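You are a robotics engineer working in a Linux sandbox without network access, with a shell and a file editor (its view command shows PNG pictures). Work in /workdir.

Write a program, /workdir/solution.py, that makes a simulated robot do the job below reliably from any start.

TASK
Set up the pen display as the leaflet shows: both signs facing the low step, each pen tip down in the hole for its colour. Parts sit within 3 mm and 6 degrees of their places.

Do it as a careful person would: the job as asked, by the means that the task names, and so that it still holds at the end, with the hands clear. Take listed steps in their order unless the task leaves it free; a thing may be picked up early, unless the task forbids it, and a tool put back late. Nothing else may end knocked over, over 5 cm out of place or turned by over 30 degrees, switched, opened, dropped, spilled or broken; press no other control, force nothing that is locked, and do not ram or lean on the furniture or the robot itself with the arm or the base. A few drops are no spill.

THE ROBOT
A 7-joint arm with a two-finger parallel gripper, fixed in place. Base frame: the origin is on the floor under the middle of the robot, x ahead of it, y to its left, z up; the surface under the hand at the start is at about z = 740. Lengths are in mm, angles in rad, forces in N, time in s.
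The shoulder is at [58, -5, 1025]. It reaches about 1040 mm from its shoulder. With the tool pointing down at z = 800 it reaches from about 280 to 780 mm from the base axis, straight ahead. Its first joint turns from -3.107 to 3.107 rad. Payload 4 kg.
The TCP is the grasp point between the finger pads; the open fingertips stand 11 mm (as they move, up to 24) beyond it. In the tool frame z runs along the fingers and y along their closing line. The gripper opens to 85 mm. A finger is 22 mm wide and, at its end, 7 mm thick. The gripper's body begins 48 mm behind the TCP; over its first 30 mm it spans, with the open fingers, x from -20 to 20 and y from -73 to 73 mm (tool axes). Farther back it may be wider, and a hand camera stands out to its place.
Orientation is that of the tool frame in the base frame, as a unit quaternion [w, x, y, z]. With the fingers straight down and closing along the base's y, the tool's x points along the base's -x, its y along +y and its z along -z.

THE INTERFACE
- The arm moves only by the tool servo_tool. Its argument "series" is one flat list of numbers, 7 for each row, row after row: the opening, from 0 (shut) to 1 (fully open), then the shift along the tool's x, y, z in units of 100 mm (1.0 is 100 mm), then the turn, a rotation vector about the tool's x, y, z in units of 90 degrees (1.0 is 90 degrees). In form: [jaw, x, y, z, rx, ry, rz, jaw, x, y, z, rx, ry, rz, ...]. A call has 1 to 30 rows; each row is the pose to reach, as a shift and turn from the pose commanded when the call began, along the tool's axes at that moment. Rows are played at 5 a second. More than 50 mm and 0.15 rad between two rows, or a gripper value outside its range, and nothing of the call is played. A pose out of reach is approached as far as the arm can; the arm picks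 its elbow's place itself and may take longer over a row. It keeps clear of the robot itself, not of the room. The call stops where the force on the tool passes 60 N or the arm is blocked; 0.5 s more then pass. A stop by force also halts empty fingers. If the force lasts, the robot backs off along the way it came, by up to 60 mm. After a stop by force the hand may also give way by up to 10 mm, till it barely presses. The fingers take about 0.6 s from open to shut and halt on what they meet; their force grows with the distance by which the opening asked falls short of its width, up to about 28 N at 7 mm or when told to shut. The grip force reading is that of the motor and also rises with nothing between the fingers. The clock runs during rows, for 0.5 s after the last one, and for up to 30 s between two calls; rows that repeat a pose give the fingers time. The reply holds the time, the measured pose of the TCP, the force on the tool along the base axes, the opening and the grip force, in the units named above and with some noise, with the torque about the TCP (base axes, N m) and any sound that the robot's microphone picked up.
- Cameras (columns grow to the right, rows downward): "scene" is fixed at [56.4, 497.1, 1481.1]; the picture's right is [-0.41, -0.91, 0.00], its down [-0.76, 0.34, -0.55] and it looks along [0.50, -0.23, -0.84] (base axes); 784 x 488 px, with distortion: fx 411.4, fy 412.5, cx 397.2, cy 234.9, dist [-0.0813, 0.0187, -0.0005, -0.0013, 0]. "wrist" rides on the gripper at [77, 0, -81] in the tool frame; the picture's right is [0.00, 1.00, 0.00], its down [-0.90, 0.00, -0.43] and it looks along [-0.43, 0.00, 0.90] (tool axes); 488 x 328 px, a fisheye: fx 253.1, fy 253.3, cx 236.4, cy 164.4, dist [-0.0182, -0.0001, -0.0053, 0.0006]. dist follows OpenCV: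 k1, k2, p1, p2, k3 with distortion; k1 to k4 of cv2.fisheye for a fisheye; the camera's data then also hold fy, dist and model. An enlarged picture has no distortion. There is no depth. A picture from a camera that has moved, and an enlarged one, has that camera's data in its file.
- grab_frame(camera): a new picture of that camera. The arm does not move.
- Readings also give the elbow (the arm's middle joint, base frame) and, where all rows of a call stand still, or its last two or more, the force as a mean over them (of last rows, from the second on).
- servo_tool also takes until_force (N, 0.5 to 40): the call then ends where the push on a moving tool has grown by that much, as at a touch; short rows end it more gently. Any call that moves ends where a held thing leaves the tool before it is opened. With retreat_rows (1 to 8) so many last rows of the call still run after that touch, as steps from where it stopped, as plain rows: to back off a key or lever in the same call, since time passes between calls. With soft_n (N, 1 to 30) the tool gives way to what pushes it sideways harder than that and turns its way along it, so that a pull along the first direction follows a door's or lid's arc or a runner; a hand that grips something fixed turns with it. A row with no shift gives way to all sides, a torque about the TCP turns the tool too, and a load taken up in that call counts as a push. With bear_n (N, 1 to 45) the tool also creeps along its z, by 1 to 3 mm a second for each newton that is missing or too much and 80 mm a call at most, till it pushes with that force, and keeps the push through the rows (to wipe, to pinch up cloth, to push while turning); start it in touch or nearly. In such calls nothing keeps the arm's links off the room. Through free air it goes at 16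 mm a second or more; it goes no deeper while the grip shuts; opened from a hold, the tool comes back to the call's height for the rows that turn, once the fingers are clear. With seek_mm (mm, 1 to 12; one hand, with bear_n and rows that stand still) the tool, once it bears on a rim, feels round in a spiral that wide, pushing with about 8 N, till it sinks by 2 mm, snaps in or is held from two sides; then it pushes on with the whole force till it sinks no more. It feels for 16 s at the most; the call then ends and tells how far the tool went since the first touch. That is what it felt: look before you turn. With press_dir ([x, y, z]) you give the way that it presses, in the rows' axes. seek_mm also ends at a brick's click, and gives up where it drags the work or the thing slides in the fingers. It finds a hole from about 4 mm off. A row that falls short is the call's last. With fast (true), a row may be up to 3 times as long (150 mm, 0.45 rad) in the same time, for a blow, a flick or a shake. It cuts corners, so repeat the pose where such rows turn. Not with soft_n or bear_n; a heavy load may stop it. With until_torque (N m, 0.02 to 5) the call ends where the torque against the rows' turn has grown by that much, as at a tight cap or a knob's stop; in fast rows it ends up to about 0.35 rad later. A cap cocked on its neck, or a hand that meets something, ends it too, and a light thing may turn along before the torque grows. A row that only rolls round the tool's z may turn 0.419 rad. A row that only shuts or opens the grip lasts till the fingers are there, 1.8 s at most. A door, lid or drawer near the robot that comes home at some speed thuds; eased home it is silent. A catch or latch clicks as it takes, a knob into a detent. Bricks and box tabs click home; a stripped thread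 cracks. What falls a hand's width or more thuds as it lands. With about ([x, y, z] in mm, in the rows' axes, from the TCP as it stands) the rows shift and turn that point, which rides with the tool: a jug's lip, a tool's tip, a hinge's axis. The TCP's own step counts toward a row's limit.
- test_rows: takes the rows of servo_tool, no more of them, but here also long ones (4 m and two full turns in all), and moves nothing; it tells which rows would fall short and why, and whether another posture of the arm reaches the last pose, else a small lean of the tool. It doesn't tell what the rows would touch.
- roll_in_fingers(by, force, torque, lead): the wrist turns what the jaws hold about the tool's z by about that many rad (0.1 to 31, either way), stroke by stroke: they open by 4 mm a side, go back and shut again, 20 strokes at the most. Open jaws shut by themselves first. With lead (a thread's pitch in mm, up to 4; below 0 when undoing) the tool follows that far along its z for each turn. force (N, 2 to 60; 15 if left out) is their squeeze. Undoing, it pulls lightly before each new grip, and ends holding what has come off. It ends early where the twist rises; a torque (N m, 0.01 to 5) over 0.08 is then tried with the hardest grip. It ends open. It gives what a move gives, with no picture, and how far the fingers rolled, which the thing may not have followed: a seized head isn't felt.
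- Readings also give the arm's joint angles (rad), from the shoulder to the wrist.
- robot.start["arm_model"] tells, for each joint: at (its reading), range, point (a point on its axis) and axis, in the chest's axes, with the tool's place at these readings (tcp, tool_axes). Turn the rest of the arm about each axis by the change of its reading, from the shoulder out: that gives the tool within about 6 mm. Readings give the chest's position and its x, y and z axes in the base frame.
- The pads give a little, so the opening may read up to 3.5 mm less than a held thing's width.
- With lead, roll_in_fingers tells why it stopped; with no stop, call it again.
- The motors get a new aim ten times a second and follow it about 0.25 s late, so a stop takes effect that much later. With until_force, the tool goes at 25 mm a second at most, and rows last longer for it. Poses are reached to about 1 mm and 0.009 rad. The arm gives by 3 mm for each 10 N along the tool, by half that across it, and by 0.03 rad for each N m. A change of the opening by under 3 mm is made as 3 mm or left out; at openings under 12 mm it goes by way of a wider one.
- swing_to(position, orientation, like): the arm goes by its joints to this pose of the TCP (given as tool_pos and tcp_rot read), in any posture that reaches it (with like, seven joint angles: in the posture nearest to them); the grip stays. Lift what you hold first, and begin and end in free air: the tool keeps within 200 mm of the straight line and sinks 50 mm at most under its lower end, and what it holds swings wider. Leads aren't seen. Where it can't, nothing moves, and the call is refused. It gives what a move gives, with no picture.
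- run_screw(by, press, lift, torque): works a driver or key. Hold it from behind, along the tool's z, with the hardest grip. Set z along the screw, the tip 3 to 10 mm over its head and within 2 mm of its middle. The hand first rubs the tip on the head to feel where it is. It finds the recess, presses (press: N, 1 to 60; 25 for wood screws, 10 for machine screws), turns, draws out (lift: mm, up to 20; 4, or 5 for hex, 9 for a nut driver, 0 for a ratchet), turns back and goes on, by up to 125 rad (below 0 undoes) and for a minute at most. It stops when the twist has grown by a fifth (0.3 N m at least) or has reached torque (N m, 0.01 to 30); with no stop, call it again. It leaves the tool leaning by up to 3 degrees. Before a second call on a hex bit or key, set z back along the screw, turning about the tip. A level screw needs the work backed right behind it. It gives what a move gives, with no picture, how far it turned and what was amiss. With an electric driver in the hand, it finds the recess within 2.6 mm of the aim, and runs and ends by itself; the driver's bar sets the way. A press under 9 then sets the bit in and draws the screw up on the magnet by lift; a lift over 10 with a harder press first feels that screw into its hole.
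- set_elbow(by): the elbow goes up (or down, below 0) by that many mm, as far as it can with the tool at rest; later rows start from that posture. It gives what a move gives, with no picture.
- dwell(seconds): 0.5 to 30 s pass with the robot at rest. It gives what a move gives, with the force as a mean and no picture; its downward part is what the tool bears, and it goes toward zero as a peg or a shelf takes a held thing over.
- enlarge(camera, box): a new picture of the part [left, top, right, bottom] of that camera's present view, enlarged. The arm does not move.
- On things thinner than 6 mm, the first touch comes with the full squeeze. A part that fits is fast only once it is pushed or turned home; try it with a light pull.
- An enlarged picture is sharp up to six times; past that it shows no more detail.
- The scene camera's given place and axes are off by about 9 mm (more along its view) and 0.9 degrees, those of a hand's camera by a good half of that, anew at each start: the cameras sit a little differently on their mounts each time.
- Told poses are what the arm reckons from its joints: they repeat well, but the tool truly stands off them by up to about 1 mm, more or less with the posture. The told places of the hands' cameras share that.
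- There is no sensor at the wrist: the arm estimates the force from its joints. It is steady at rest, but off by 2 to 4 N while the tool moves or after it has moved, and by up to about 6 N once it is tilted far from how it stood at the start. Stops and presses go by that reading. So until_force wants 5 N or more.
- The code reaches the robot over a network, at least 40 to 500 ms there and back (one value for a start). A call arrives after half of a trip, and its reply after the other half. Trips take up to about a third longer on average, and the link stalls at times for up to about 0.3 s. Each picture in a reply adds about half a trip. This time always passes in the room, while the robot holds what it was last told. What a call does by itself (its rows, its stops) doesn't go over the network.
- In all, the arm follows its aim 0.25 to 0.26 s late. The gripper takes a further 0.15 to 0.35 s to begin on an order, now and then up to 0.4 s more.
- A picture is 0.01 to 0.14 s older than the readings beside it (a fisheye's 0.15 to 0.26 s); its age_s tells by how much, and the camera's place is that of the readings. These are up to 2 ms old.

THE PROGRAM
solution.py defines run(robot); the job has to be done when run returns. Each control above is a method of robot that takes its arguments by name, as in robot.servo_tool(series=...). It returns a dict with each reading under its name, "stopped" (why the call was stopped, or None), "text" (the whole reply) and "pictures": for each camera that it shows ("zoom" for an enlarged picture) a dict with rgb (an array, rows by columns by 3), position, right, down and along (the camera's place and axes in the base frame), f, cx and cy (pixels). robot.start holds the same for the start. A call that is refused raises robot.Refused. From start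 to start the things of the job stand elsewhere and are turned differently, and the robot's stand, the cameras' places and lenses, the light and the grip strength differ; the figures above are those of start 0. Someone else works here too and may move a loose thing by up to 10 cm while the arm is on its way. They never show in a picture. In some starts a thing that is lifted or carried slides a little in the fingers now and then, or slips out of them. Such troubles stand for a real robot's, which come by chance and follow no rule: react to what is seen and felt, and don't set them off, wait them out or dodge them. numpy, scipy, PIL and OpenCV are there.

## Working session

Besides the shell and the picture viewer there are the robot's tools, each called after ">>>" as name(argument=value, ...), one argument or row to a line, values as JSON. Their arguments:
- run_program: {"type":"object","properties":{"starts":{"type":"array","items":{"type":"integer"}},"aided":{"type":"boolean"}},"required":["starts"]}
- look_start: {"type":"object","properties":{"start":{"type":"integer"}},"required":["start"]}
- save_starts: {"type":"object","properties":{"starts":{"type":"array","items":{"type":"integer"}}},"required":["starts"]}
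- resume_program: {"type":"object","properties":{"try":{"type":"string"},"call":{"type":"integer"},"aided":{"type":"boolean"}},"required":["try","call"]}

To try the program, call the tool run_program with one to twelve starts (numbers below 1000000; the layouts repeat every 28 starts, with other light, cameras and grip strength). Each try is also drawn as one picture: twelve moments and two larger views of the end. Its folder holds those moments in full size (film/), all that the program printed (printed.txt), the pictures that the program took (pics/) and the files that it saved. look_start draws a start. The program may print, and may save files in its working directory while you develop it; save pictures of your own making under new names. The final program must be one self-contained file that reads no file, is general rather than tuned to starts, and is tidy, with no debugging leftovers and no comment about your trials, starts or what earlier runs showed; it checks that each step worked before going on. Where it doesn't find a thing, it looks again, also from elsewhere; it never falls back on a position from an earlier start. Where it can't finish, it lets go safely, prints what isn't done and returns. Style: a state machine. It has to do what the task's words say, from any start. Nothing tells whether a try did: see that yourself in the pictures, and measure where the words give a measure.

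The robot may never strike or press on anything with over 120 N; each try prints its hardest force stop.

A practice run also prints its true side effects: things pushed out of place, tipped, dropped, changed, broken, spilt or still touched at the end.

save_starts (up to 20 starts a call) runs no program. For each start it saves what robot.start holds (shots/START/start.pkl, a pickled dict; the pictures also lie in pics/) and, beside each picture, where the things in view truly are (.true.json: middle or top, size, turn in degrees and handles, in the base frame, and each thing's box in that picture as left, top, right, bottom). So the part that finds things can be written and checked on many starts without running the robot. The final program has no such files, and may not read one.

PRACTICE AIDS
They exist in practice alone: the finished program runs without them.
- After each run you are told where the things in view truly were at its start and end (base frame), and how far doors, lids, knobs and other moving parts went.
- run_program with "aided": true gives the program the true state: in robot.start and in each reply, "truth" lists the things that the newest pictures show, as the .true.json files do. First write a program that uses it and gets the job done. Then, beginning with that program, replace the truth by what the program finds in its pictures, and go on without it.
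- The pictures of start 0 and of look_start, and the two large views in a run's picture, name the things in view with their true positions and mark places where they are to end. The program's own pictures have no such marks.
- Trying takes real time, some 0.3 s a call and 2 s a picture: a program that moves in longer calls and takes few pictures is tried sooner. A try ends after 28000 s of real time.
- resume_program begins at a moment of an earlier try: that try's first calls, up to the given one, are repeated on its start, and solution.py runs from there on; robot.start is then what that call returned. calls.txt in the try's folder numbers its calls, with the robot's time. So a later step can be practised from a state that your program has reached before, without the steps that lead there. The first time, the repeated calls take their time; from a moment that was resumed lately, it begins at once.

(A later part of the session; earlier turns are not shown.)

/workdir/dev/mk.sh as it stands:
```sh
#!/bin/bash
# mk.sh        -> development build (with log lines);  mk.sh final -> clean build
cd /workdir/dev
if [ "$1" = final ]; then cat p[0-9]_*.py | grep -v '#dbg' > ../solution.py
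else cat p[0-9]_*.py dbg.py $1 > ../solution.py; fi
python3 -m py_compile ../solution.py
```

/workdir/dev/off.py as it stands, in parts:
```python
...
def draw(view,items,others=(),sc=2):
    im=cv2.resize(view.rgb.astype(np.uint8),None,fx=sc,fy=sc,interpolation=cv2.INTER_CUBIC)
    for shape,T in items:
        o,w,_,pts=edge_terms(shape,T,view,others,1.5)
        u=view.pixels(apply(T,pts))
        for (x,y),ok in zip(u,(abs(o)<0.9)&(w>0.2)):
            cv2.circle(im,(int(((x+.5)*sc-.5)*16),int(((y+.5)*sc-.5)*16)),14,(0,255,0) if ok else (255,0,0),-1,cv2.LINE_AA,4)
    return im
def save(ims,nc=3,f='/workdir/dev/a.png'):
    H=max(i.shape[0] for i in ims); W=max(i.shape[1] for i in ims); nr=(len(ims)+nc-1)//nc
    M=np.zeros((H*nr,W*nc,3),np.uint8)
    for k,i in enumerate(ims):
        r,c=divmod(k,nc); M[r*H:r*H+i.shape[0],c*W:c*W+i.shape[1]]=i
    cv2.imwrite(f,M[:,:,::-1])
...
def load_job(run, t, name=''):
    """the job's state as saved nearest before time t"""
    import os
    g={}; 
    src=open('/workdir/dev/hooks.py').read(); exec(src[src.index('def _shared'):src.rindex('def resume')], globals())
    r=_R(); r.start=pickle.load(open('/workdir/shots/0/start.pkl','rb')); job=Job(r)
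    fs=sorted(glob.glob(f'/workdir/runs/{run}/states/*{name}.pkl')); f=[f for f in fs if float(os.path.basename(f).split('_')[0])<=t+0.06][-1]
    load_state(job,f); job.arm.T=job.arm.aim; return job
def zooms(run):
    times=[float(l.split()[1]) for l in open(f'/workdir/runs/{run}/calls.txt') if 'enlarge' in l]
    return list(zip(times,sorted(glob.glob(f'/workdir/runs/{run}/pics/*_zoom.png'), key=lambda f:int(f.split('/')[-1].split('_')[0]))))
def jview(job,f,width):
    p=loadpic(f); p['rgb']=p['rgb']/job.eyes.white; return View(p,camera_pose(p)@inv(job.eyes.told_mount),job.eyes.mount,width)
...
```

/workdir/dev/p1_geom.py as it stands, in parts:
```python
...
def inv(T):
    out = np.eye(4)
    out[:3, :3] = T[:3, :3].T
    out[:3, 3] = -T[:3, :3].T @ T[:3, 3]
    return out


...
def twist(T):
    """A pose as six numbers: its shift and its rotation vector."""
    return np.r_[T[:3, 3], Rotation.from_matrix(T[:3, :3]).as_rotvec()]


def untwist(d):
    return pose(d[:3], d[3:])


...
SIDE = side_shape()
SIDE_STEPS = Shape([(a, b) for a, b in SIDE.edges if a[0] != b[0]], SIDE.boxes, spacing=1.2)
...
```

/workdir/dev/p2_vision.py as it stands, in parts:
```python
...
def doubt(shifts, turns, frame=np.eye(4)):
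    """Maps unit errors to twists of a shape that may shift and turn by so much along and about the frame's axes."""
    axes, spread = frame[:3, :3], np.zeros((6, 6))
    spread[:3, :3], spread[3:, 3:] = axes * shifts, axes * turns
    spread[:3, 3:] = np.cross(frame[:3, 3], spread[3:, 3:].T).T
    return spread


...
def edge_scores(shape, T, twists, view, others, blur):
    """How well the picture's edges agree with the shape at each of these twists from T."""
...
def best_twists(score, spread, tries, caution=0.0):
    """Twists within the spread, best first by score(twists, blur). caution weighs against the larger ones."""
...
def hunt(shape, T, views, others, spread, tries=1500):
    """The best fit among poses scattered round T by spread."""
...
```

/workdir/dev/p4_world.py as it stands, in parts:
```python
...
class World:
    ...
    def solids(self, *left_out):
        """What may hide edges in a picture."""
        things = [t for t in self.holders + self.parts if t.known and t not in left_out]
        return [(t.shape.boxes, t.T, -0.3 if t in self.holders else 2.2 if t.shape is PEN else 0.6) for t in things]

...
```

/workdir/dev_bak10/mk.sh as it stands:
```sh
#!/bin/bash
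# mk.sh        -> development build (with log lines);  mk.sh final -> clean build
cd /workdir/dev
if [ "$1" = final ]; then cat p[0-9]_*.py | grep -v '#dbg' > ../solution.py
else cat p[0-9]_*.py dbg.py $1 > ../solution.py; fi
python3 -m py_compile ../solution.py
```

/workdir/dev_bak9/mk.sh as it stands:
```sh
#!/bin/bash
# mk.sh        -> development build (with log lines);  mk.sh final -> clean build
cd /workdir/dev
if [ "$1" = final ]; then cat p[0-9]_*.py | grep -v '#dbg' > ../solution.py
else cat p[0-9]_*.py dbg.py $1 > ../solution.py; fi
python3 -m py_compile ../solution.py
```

```bash
cd /workdir/dev && ls ../runs/051_start251/states | head -8 | tr '\n' ' '; grep -n "def best_twists" -A22 p2_vision.py; cat > t17.py <<'E'
from off import *
run='051_start251'
job=load_job(run,138.5,'take')
part=job.part; grasp=job.transfer.grasp
local=inv(grasp.T)
ims=[]
for t,f in zooms(run):
    if not 150<t<236: continue
    v=jview(job,f,5.9)
    T=v.carrier@local
    others=job.world.solids(part)
    tool=inv(local)
    out=[]
    for k,tries in ((1,6000),(3,20000)):
        t0=time.time()
        slides=doubt([3*k**.5,0,5*k**.5],[0,0.08*k,0],tool)[:,[0,2,4]]
        leans=doubt([0.01,0.6,0.01],[0.006,1e-4,0.006],tool)
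        best=best_twists(lambda tw,blur: edge_scores(SIDE_STEPS,T,tw,v,others,blur),slides,tries,0.08)
        fit=hunt(SIDE,T@untwist(best[0]),[v],others,leans,300)
        d=twist(inv(tool)@inv(T)@fit.T@tool)
        out.append(f"{d[[0,2,4]]} {fit.share:.2f} {fit.count} {time.time()-t0:.1f}s")
    print(t,*out,sep=' | ')
    if len(ims)<6: ims.append(draw(v,[(SIDE,fit.T)],others,1))
save(ims)
E
timeout 500 python3 t17.py
```

```text
00094.3_search.pkl 00121.5_choose.pkl 00137.8_take.pkl 00233.5_insert.pkl 00238.6_insert.pkl 00251.5_choose.pkl 00264.8_take.pkl 00292.7_insert.pkl 209:def best_twists(score, spread, tries, caution=0.0):
210-    """Twists within the spread, best first by score(twists, blur). caution weighs against the larger ones."""
211-    rng, free = np.random.default_rng(0), spread.shape[1]
212-    cloud = rng.normal(size=(tries, free)) * rng.uniform(0.05, 1.3, (tries, 1))
213-    for blur, scatter in ((3.0, 0.2), (2.0, 0.07), (1.4, 0.025), (1.4, 0.0)):
214-        merit = score(cloud @ spread.T, blur)
215-        leaders = cloud[np.argsort(caution * abs(merit.max()) * np.linalg.norm(cloud, axis=1) - merit)[:40]]
216-        cloud = np.vstack([leaders, np.repeat(leaders, 15, 0) + rng.normal(size=(600, free)) * scatter])
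217-    return leaders @ spread.T
218-
219-
220-def hunt(shape, T, views, others, spread, tries=1500):
221-    """The best fit among poses scattered round T by spread."""
222-    leaders = best_twists(lambda twists, blur: sum(edge_scores(shape, T, twists, view, others, blur) for view in views),
223-                          spread, tries)
224-    starts = (T, T @ untwist(leaders[0]), T @ untwist(leaders[20]))
225-    fits = [refine(shape, start, views, others, spread, prior=T) for start in starts]
226-    return max(fits, key=lambda fit: fit.share * np.sqrt(fit.count))
227-
228-
229-def sweep(shape, T, view, others, half, yaws, keep=4):
230-    """Likely poses of a shape that lies like T, anywhere within half of T and turned by one of the yaws.
231-
160.2 | [-0.288 -0.114  0.134] 0.32 66 0.5s | [-0.82  -3.777  0.223] 0.45 88 0.6s
162.8 | [-0.338 -0.044  0.139] 0.45 94 0.3s | [-5.537 -7.686  0.168] 0.41 83 0.4s
163.7 | [ 1.606 -3.082  0.19 ] 0.52 115 0.2s | [13.33  -6.235  0.576] 0.44 95 0.3s
171.5 | [-5.928  0.333  0.153] 0.41 87 0.3s | [-5.923  0.116  0.148] 0.39 82 0.4s
172.3 | [ 2.253 -3.946 -0.025] 0.44 91 0.3s | [17.364 -8.031  0.536] 0.37 75 0.3s
180.5 | [-6.049  1.191  0.165] 0.41 88 0.4s | [-5.395 -8.068  0.203] 0.42 84 0.5s
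181.4 | [ 4.706 -4.104  0.317] 0.52 118 0.4s | [18.1   -5.861  0.51 ] 0.39 84 0.5s
189.4 | [-5.774 -1.123  0.123] 0.44 94 0.4s | [-5.579 -8.22   0.206] 0.38 76 0.5s
190.3 | [ 4.856 -4.212  0.32 ] 0.57 129 0.3s | [17.483 -7.611  0.518] 0.45 90 0.5s
198.4 | [-6.819  1.124  0.15 ] 0.47 99 0.4s | [-5.565 -8.359  0.158] 0.41 83 0.6s
200.8 | [-5.828 -0.224  0.155] 0.32 67 0.4s | [7.941 0.949 0.364] 0.36 64 0.5s
201.7 | [7.748 1.353 0.185] 0.41 95 0.4s | [13.589 -5.733  0.577] 0.34 66 0.5s
209.3 | [-0.572 -0.335  0.128] 0.45 94 0.4s | [7.662 1.052 0.358] 0.42 76 0.6s
210.2 | [7.302 1.851 0.198] 0.47 110 0.3s | [13.513 -6.077  0.578] 0.39 75 0.5s
217.9 | [-0.886  0.094  0.125] 0.43 89 0.4s | [7.197 1.876 0.166] 0.38 77 0.5s
218.7 | [9.188 3.3   0.219] 0.46 108 0.2s | [14.719 -9.783  0.479] 0.39 78 0.5s
226.4 | [-0.774 -0.99   0.115] 0.41 86 0.4s | [-6.895  9.991  0.275] 0.34 71 0.5s
228.8 | [-1.136  5.942  0.187] 0.42 89 0.4s | [-1.043  7.731  0.208] 0.44 92 0.5s
229.6 | [ -3.713 -11.499  -0.065] 0.48 95 0.4s | [19.128 -7.029  0.579] 0.41 83 0.6s
235.2 | [ 4.292  0.862 -0.034] 0.75 159 0.4s | [ 1.036 10.169  0.344] 0.78 178 0.5s
```

```bash
cd /workdir/dev && ./mk.sh final && python3 unused.py; wc -l ../solution.py; awk 'length>120' ../solution.py | wc -l; grep -n -i -E "dbg|log\(|open\(|pickle|start [0-9]|trial|truth" ../solution.py; sed -n 1,153p ../solution.py
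```

```text
undefined set()
2028 ../solution.py
0
"""Assembles the pen display: sides, riser, rails, signs and pens, in the leaflet's order.

Every part is found by fitting its edge model to pictures of the hand camera.
Lengths are in mm, angles in rad, poses are 4 x 4 matrices in the robot's base frame.
"""
from contextlib import suppress
from functools import lru_cache
from itertools import islice, product

import cv2
import numpy as np
from scipy.optimize import linear_sum_assignment
from scipy.spatial.transform import Rotation

TABLE_Z = 740.0
UP = np.array([0.0, 0.0, 1.0])


# ---------------------------------------------------------------- poses

def pose(p=(0, 0, 0), turn=(0, 0, 0)):
    T = np.eye(4)
    T[:3, :3] = Rotation.from_rotvec(np.asarray(turn, float)).as_matrix()
    T[:3, 3] = p
    return T


def shift(x=0.0, y=0.0, z=0.0):
    return pose((x, y, z))


def flat(x, y, z, yaw):
    return pose((x, y, z), (0, 0, yaw))


def inv(T):
    out = np.eye(4)
    out[:3, :3] = T[:3, :3].T
    out[:3, 3] = -T[:3, :3].T @ T[:3, 3]
    return out


def apply(T, points):
    return np.asarray(points, float) @ T[:3, :3].T + T[:3, 3]


def twist(T):
    """A pose as six numbers: its shift and its rotation vector."""
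    return np.r_[T[:3, 3], Rotation.from_matrix(T[:3, :3]).as_rotvec()]


def untwist(d):
    return pose(d[:3], d[3:])


def turn_about(point, turn):
    return shift(*point) @ pose(turn=turn) @ shift(*-np.asarray(point, float))


def yaw_of(T):
    return np.arctan2(T[1, 0], T[0, 0])


def wrap(angle):
    return (angle + np.pi) % (2 * np.pi) - np.pi


def angle_of(cosine):
    return np.arccos(min(max(cosine, -1.0), 1.0))


def unit(v):
    return v / (np.linalg.norm(v, axis=-1, keepdims=True) + 1e-12)


def main_direction(points):
    """The heading along which the points spread most, seen from above."""
    along = np.linalg.svd(points[:, :2] - points[:, :2].mean(0), full_matrices=False)[2][0]
    return np.arctan2(along[1], along[0])


def apart(A, B):
    """The distance and the angle between two poses."""
    d = twist(inv(A) @ B)
    return np.linalg.norm(d[:3]), np.linalg.norm(d[3:])


def hand_down(p, yaw, lean=0.0):
    """Fingers down at p with the camera's side toward yaw; lean tips the wrist toward the camera's side."""
    return flat(*p, yaw) @ pose(turn=(0, lean, 0)) @ pose(turn=(np.pi, 0, 0))


# ---------------------------------------------------------------- shapes

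class Shape:
    """Edges to look for and boxes that hide what is behind them."""

    def __init__(self, edges, boxes, spacing=2.5):
        self.boxes = np.array(boxes, float).reshape(-1, 2, 3)
        self.low, self.high = self.boxes[:, 0].min(0), self.boxes[:, 1].max(0)
        self.middle = (self.low + self.high) / 2
        self.edges, points, tangents = edges, [], []
        for a, b in np.array(edges, float):
            length = np.linalg.norm(b - a)
            n = max(3 if length > 3.5 else 1, int(length / spacing))
            along = 0.5 + (np.arange(n) - (n - 1) / 2) / n * max(0.6, 1 - 2 / length)
            points.append(a + along[:, None] * (b - a))
            tangents.append(np.tile((b - a) / length, (n, 1)))
        self.points, self.tangents = np.vstack(points), np.vstack(tangents)
        self.corners = np.array([[b[i, 0], b[j, 1], b[k, 2]] for b in self.boxes
                                 for i in (0, 1) for j in (0, 1) for k in (0, 1)])


def ray_hits(eye, points, boxes, margin):
    """Which rays from eye to the points pass through one of the boxes, grown by margin."""
    rays = points - eye
    rays = np.where(np.abs(rays) < 1e-9, 1e-9, rays)[:, None]
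    a, b = (boxes[:, 0] - margin - eye) / rays, (boxes[:, 1] + margin - eye) / rays
    enter, leave = np.minimum(a, b).max(2), np.maximum(a, b).min(2)
    return ((enter < leave) & (enter < 1) & (leave > 0)).any(1)


def loop(points):
    return list(zip(points, points[1:] + points[:1]))


def rectangle(x, y, z, dx, dy):
    return loop([(x + i * dx / 2, y + j * dy / 2, z) for i, j in ((-1, -1), (1, -1), (1, 1), (-1, 1))])


def circle(x, y, z, diameter):
    """Short tangents all round a circle."""
    r, edges = diameter / 2, []
    for a in np.arange(16) * np.pi / 8:
        c, s = np.cos(a), np.sin(a)
        edges.append(((x + r * c + s, y + r * s - c, z), (x + r * c - s, y + r * s + c, z)))
    return edges


def block(dx, dy, z0, z1, x=0.0, y=0.0):
    return [(x - dx / 2, y - dy / 2, z0), (x + dx / 2, y + dy / 2, z1)]


def block_edges(dx, dy, z0, z1, x=0.0, y=0.0):
    top, bottom = rectangle(x, y, z1, dx, dy), rectangle(x, y, z0, dx, dy)
    return top + bottom + [(a[0], b[0]) for a, b in zip(top, bottom)]


def plate_edges(profile, place, thickness):
    """Edges of a plate cut to a profile; place(u, v, w) gives the point at depth w."""
    faces = [[place(u, v, w) for u, v in profile] for w in (-thickness / 2, thickness / 2)]
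    return loop(faces[0]) + loop(faces[1]) + list(zip(*faces))
```

```bash
cd /workdir/dev && grep -v '#dbg' p2_vision.py
```

```text
# ---------------------------------------------------------------- vision

class View:
    """One picture with its lens. The camera stands at carrier @ mount."""

    def __init__(self, picture, carrier, mount, width=None):
        self.lens = picture
        self.rgb = np.asarray(picture["rgb"], np.float32)
        self.carrier, self.mount, self.width = carrier, mount, width
        self.soft = cv2.GaussianBlur(self.rgb, (0, 0), 0.8)
        self.valid = np.ones(self.rgb.shape[:2], np.uint8)
        if picture.get("model") == "fisheye":
            self.valid = (cv2.blur(self.rgb.max(2), (3, 3)) > 8).astype(np.uint8)
        self.valid = cv2.erode(self.valid, np.ones((7, 7), np.uint8), borderValue=0)
        self.corner = 0.5 if "model" in picture else 0.0
        self.fields = {}

    @property
    def camera(self):
        return self.carrier @ self.mount

    def project(self, points):
        """Pixels of points given in the camera's frame."""
        lens, x, y, z = self.lens, points[..., 0], points[..., 1], points[..., 2]
        k = lens.get("dist", (0, 0, 0, 0))
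        if lens.get("model") == "fisheye":
            r = np.hypot(x, y) + 1e-9
            t = np.minimum(np.arctan2(r, z), 1.4)
            t2 = t * t
            gain = t * (1 + t2 * (k[0] + t2 * (k[1] + t2 * (k[2] + t2 * k[3])))) / r
            x, y = x * gain, y * gain
        else:
            z = np.maximum(z, 1.0)
            x, y = x / z, y / z
            r2 = np.minimum(x * x + y * y, 3.0)
            gain = 1 + r2 * (k[0] + r2 * k[1])
            x, y = (x * gain + 2 * k[2] * x * y + k[3] * (r2 + 2 * x * x),
                    y * gain + 2 * k[3] * x * y + k[2] * (r2 + 2 * y * y))
        return np.stack([lens["cx"] + lens["f"] * x, lens["cy"] + lens.get("fy", lens["f"]) * y], -1) - self.corner

    def pixels(self, points):
        return self.project(apply(inv(self.camera), points))

    def inside(self, pixels):
        h, w = self.valid.shape
        cells = np.clip(pixels, 0, (w - 1, h - 1)).astype(int)
        return self.valid[cells[..., 1], cells[..., 0]] > 0

    def field(self, blur, hue=None):
        """The picture's edges, or its likeness to a hue, blurred."""
        if (blur, hue) not in self.fields:
            if hue is None:
                sharp = edge_field(self.soft) * self.valid[..., None]
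            else:
                sharp = likeness(self.soft, hue) * self.valid
            self.fields[blur, hue] = cv2.GaussianBlur(sharp, (0, 0), blur)
        return self.fields[blur, hue]

    def unhidden(self, points, others):
        """Which points are in the picture, with neither the hand nor one of the other solids in front."""
        free = self.inside(self.pixels(points))
        eye = self.camera[:3, 3]
        if self.width is not None:
            others = list(others) + [(hand_boxes(self.width)[:-2], self.carrier, 1.0)]
        for boxes, T, margin in others:
            back = inv(T)
            free[free] = ~ray_hits(apply(back, eye), apply(back, points[free]), boxes, margin)
        return free

    def top_down(self, z, centre, half, step):
        """The picture laid onto a level plane, and the points of that plane."""
        ticks = np.arange(-half, half + step / 2, step)
        x, y = np.meshgrid(centre[0] + ticks, centre[1] + ticks)
        points = np.stack([x, y, np.full_like(x, z)], -1)
        return lookup(self.soft, self.pixels(points)), points


def lookup(image, pixels):
    """Interpolated values of an image at an array of pixels."""
    flat_pixels = pixels.reshape(-1, 2).astype(np.float32)
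    count = len(flat_pixels)
    padded = np.zeros((-(-max(count, 1) // 1024) * 1024, 2), np.float32)
    padded[:count] = flat_pixels
    values = cv2.remap(image, padded.reshape(-1, 1024, 2), None, cv2.INTER_LINEAR, borderMode=cv2.BORDER_REPLICATE)
    return values.reshape(len(padded), -1)[:count].reshape(pixels.shape[:-1] + image.shape[2:])


def edge_field(image, floor=3.5):
    """Edge direction as a doubled angle; its length nears 1 on any clear edge."""
    gx = cv2.Sobel(image, cv2.CV_32F, 1, 0, scale=0.125)
    gy = cv2.Sobel(image, cv2.CV_32F, 0, 1, scale=0.125)
    xx, yy, xy = (gx * gx).sum(2), (gy * gy).sum(2), (gx * gy).sum(2)
    energy = xx + yy + 1e-6
    size = np.sqrt(energy)
    crest = size / (cv2.dilate(size, np.ones((5, 5), np.uint8)) + 1e-6)
    return np.stack([xx - yy, 2 * xy], -1) * (crest ** 2 / (energy + floor ** 2))[..., None]


def likeness(rgb, hue):
    """How well each colour agrees with a hue, from 0 to 1."""
    hues, saturation, value = cv2.cvtColor(rgb.reshape(-1, 1, 3) / 255, cv2.COLOR_RGB2HSV)[:, 0].T
    gap = (hues - hue + 180) % 360 - 180
    return (np.exp(-(gap / 20) ** 2) * np.clip((saturation - 0.1) / 0.3, 0, 1) * (value > 0.1)).reshape(rgb.shape[:-1])


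def visible_edges(shape, T, view, others):
    """The shape's edge points, with their directions, that the view should show."""
    eye = apply(inv(T), view.camera[:3, 3])
    points, tangents = shape.points, shape.tangents
    keep = np.linalg.norm(np.cross(unit(points - eye), tangents), axis=1) > 0.2
    keep &= ~ray_hits(eye, points, shape.boxes, -0.02)
    keep[keep] = view.unhidden(apply(T, points[keep]), others)
    return points[keep], tangents[keep]


def normals_in(view, to_camera, points, tangents):
    at = view.project(apply(to_camera, points))
    along = unit(view.project(apply(to_camera, points + 0.2 * tangents)) - at)
    return at, np.stack([-along[:, 1], along[:, 0]], -1)


def find_edges(view, at, normals, reach):
    """For each point, the distance along its normal to the likeliest edge within reach, and a weight for it."""
    steps = np.arange(-reach - 1.5, reach + 1.51, 0.5)
    along = np.stack([normals[:, 1], -normals[:, 0]], -1)
    line = at[:, None] + steps[None, :, None] * normals[:, None]
    profile = sum(lookup(view.soft, line + k * along[:, None]) for k in (-1.2, 0, 1.2)) / 3
    slope = np.linalg.norm(profile[:, 2:] - profile[:, :-2], axis=2)
    before, here, after = slope[:, :-2], slope[:, 1:-1], slope[:, 2:]
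    places = steps[2:-2]
    peaks = (here >= before) & (here > after) & (here > 2.0)
    merit = np.where(peaks, np.sqrt(here), 0) * np.exp(-(places / reach) ** 2)
    rows, best = np.arange(len(at)), merit.argmax(1)
    before, here, after = before[rows, best], here[rows, best], after[rows, best]
    offset = places[best] + 0.25 * (before - after) / np.minimum(before - 2 * here + after, -1e-6)
    found = merit[rows, best] > 0
    return np.where(found, offset, 0), np.where(found, here ** 2 / (here ** 2 + 25), 0)


def edge_terms(shape, T, view, others, reach):
    """Edge distances in one view, their weights, and how they change with a twist of the shape."""
    points, tangents = visible_edges(shape, T, view, others)
    to_camera = inv(view.camera) @ T
    at, normals = normals_in(view, to_camera, points, tangents)
    offsets, weights = find_edges(view, at, normals, reach)
    gradient = np.stack([((view.project(apply(to_camera, points + 0.01 * axis)) - at) * normals).sum(1) / 0.01
                         for axis in np.eye(3)], -1)
    return offsets, weights, np.hstack([gradient, np.cross(points, gradient)]), points


class Fit:
    """A fitted pose and the share of the expected edge points that were found. It is blind if too few were in view."""

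    def __init__(self, T, share, expected):
        self.T, self.share, self.count, self.blind = T, float(share), round(share * expected), expected < 35

    def good(self, share=0.5, count=30):
        return self.share >= share and self.count >= count


def doubt(shifts, turns, frame=np.eye(4)):
    """Maps unit errors to twists of a shape that may shift and turn by so much along and about the frame's axes."""
    axes, spread = frame[:3, :3], np.zeros((6, 6))
    spread[:3, :3], spread[3:, 3:] = axes * shifts, axes * turns
    spread[:3, 3:] = np.cross(frame[:3, 3], spread[3:, 3:].T).T
    return spread


def refine(shape, T, views, others, spread, reaches=(4, 3, 2, 1.5, 1.5), prior=None):
    """Pulls the pose onto the edges. spread is the doubt about the prior pose."""
    prior = T if prior is None else prior
    stiffness = 4.0 * np.linalg.inv(spread @ spread.T)
    offsets = weights = np.zeros(0)
    for reach in reaches:
        terms = [edge_terms(shape, T, view, others, reach) for view in views]
        offsets, weights, slopes = (np.concatenate([t[k] for t in terms]) for k in range(3))
        step, drift = np.zeros(6), twist(inv(prior) @ T)
        for scale in (reach, reach / 2, reach / 3, reach / 3):
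            w = weights / (1 + ((offsets - slopes @ step) / scale) ** 2) ** 2
            step = np.linalg.solve((slopes.T * w) @ slopes + stiffness, (slopes.T * w) @ offsets - stiffness @ drift)
        offsets = offsets - slopes @ step
        T = T @ untwist(step)
    found = (np.abs(offsets) < 0.9) & (weights > 0.2)
    return Fit(T, found.mean() if len(found) else 0.0, len(found))


def scattered(view, T, twists, points):
    """The pixels of a shape's points at each of these twists from T."""
    to_camera = inv(view.camera) @ T
    turns = (to_camera[:3, :3] @ Rotation.from_rotvec(twists[:, 3:]).as_matrix()).transpose(0, 2, 1)
    return view.project(points @ turns + apply(to_camera, twists[:, :3])[:, None])


def edge_scores(shape, T, twists, view, others, blur):
    """How well the picture's edges agree with the shape at each of these twists from T."""
    points, tangents = visible_edges(shape, T, view, others)
    if len(points) < 8:
        return np.zeros(len(twists))
    stride = 1 + len(points) // 220
    points, tangents = points[::stride], tangents[::stride]
    at = scattered(view, T, twists, points)
    along = unit(scattered(view, T, twists, points + 0.2 * tangents) - at)
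    field = lookup(view.field(blur), at)
    tx, ty = along[..., 0], along[..., 1]
    return (field[..., 0] * (ty * ty - tx * tx) - field[..., 1] * 2 * tx * ty).mean(1)


def best_twists(score, spread, tries, caution=0.0):
    """Twists within the spread, best first by score(twists, blur). caution weighs against the larger ones."""
    rng, free = np.random.default_rng(0), spread.shape[1]
    cloud = rng.normal(size=(tries, free)) * rng.uniform(0.05, 1.3, (tries, 1))
    for blur, scatter in ((3.0, 0.2), (2.0, 0.07), (1.4, 0.025), (1.4, 0.0)):
        merit = score(cloud @ spread.T, blur)
        leaders = cloud[np.argsort(caution * abs(merit.max()) * np.linalg.norm(cloud, axis=1) - merit)[:40]]
        cloud = np.vstack([leaders, np.repeat(leaders, 15, 0) + rng.normal(size=(600, free)) * scatter])
    return leaders @ spread.T


def hunt(shape, T, views, others, spread, tries=1500):
    """The best fit among poses scattered round T by spread."""
    leaders = best_twists(lambda twists, blur: sum(edge_scores(shape, T, twists, view, others, blur) for view in views),
                          spread, tries)
    starts = (T, T @ untwist(leaders[0]), T @ untwist(leaders[20]))
    fits = [refine(shape, start, views, others, spread, prior=T) for start in starts]
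    return max(fits, key=lambda fit: fit.share * np.sqrt(fit.count))


def sweep(shape, T, view, others, half, yaws, keep=4):
    """Likely poses of a shape that lies like T, anywhere within half of T and turned by one of the yaws.

    Its edges along and across must both agree with the picture, so that one long line is not enough."""
    step = float(np.clip(np.linalg.norm(view.camera[:3, 3] - T[:3, 3]) / view.lens["f"], 1.0 + half / 300, 3.0))
    points, tangents = apply(T, shape.points) - T[:3, 3], shape.tangents @ T[:3, :3].T
    levels, counts = np.unique(np.round(points[np.abs(tangents[:, 2]) < 0.1, 2] + 0.01), return_counts=True)
    level = levels[np.argmax(counts + 0.01 * levels)]
    chosen = (np.abs(points[:, 2] - level) < 0.6) & (np.abs(tangents[:, 2]) < 0.1)
    points, angles = points[chosen, :2], np.arctan2(tangents[chosen, 1], tangents[chosen, 0]) + np.pi / 2
    across = (np.cos(2 * (angles - angles[0])) < 0).astype(int)
    radius = int(np.linalg.norm(points, axis=1).max() / step) + 2
    image, plane = view.top_down(T[2, 3] + level, T[:2, 3], half + radius * step, step)
    seen = view.unhidden(plane.reshape(-1, 3), others).reshape(plane.shape[:2])
    field = cv2.GaussianBlur(edge_field(image) * seen[..., None], (0, 0), 1.2).astype(np.float32)
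    best, best_yaw = None, None
    for yaw in yaws:
        c, s = np.cos(yaw), np.sin(yaw)
        cells = np.round(points @ np.array([[c, s], [-s, c]]) / step).astype(int) + radius
        stencils = np.zeros((2, 2 * radius + 1, 2 * radius + 1, 2), np.float32)
        np.add.at(stencils, (across, cells[:, 1], cells[:, 0]),
                  np.stack([np.cos(2 * (angles + yaw)), np.sin(2 * (angles + yaw))], -1))
        score = np.prod([np.maximum(cv2.matchTemplate(field, stencil, cv2.TM_CCORR), 0) for stencil in stencils], 0)
        if best is None:
            best, best_yaw = score, np.full(score.shape, yaw)
        best_yaw[score > best] = yaw
        best = np.maximum(best, score)
    poses = []
    for _ in range(keep):
        row, column = np.unravel_index(best.argmax(), best.shape)
        found = flat(0, 0, 0, best_yaw[row, column]) @ T
        found[:3, 3] = [*plane[row + radius, column + radius, :2], T[2, 3]]
        poses.append(found)
        cv2.circle(best, (int(column), int(row)), int(12 / step), -1e9, -1)
    return poses
```

```bash
cd /workdir/runs && grep -l Traceback 0[3-5]*_start*/printed.txt 2>/dev/null; cd /workdir && md5sum solution.py && cp solution.py final_v1.py.txt
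```

```text
035_start109/printed.txt
036_start109/printed.txt
2589ddf6494c87b8bebf62ad385315d4  solution.py
```

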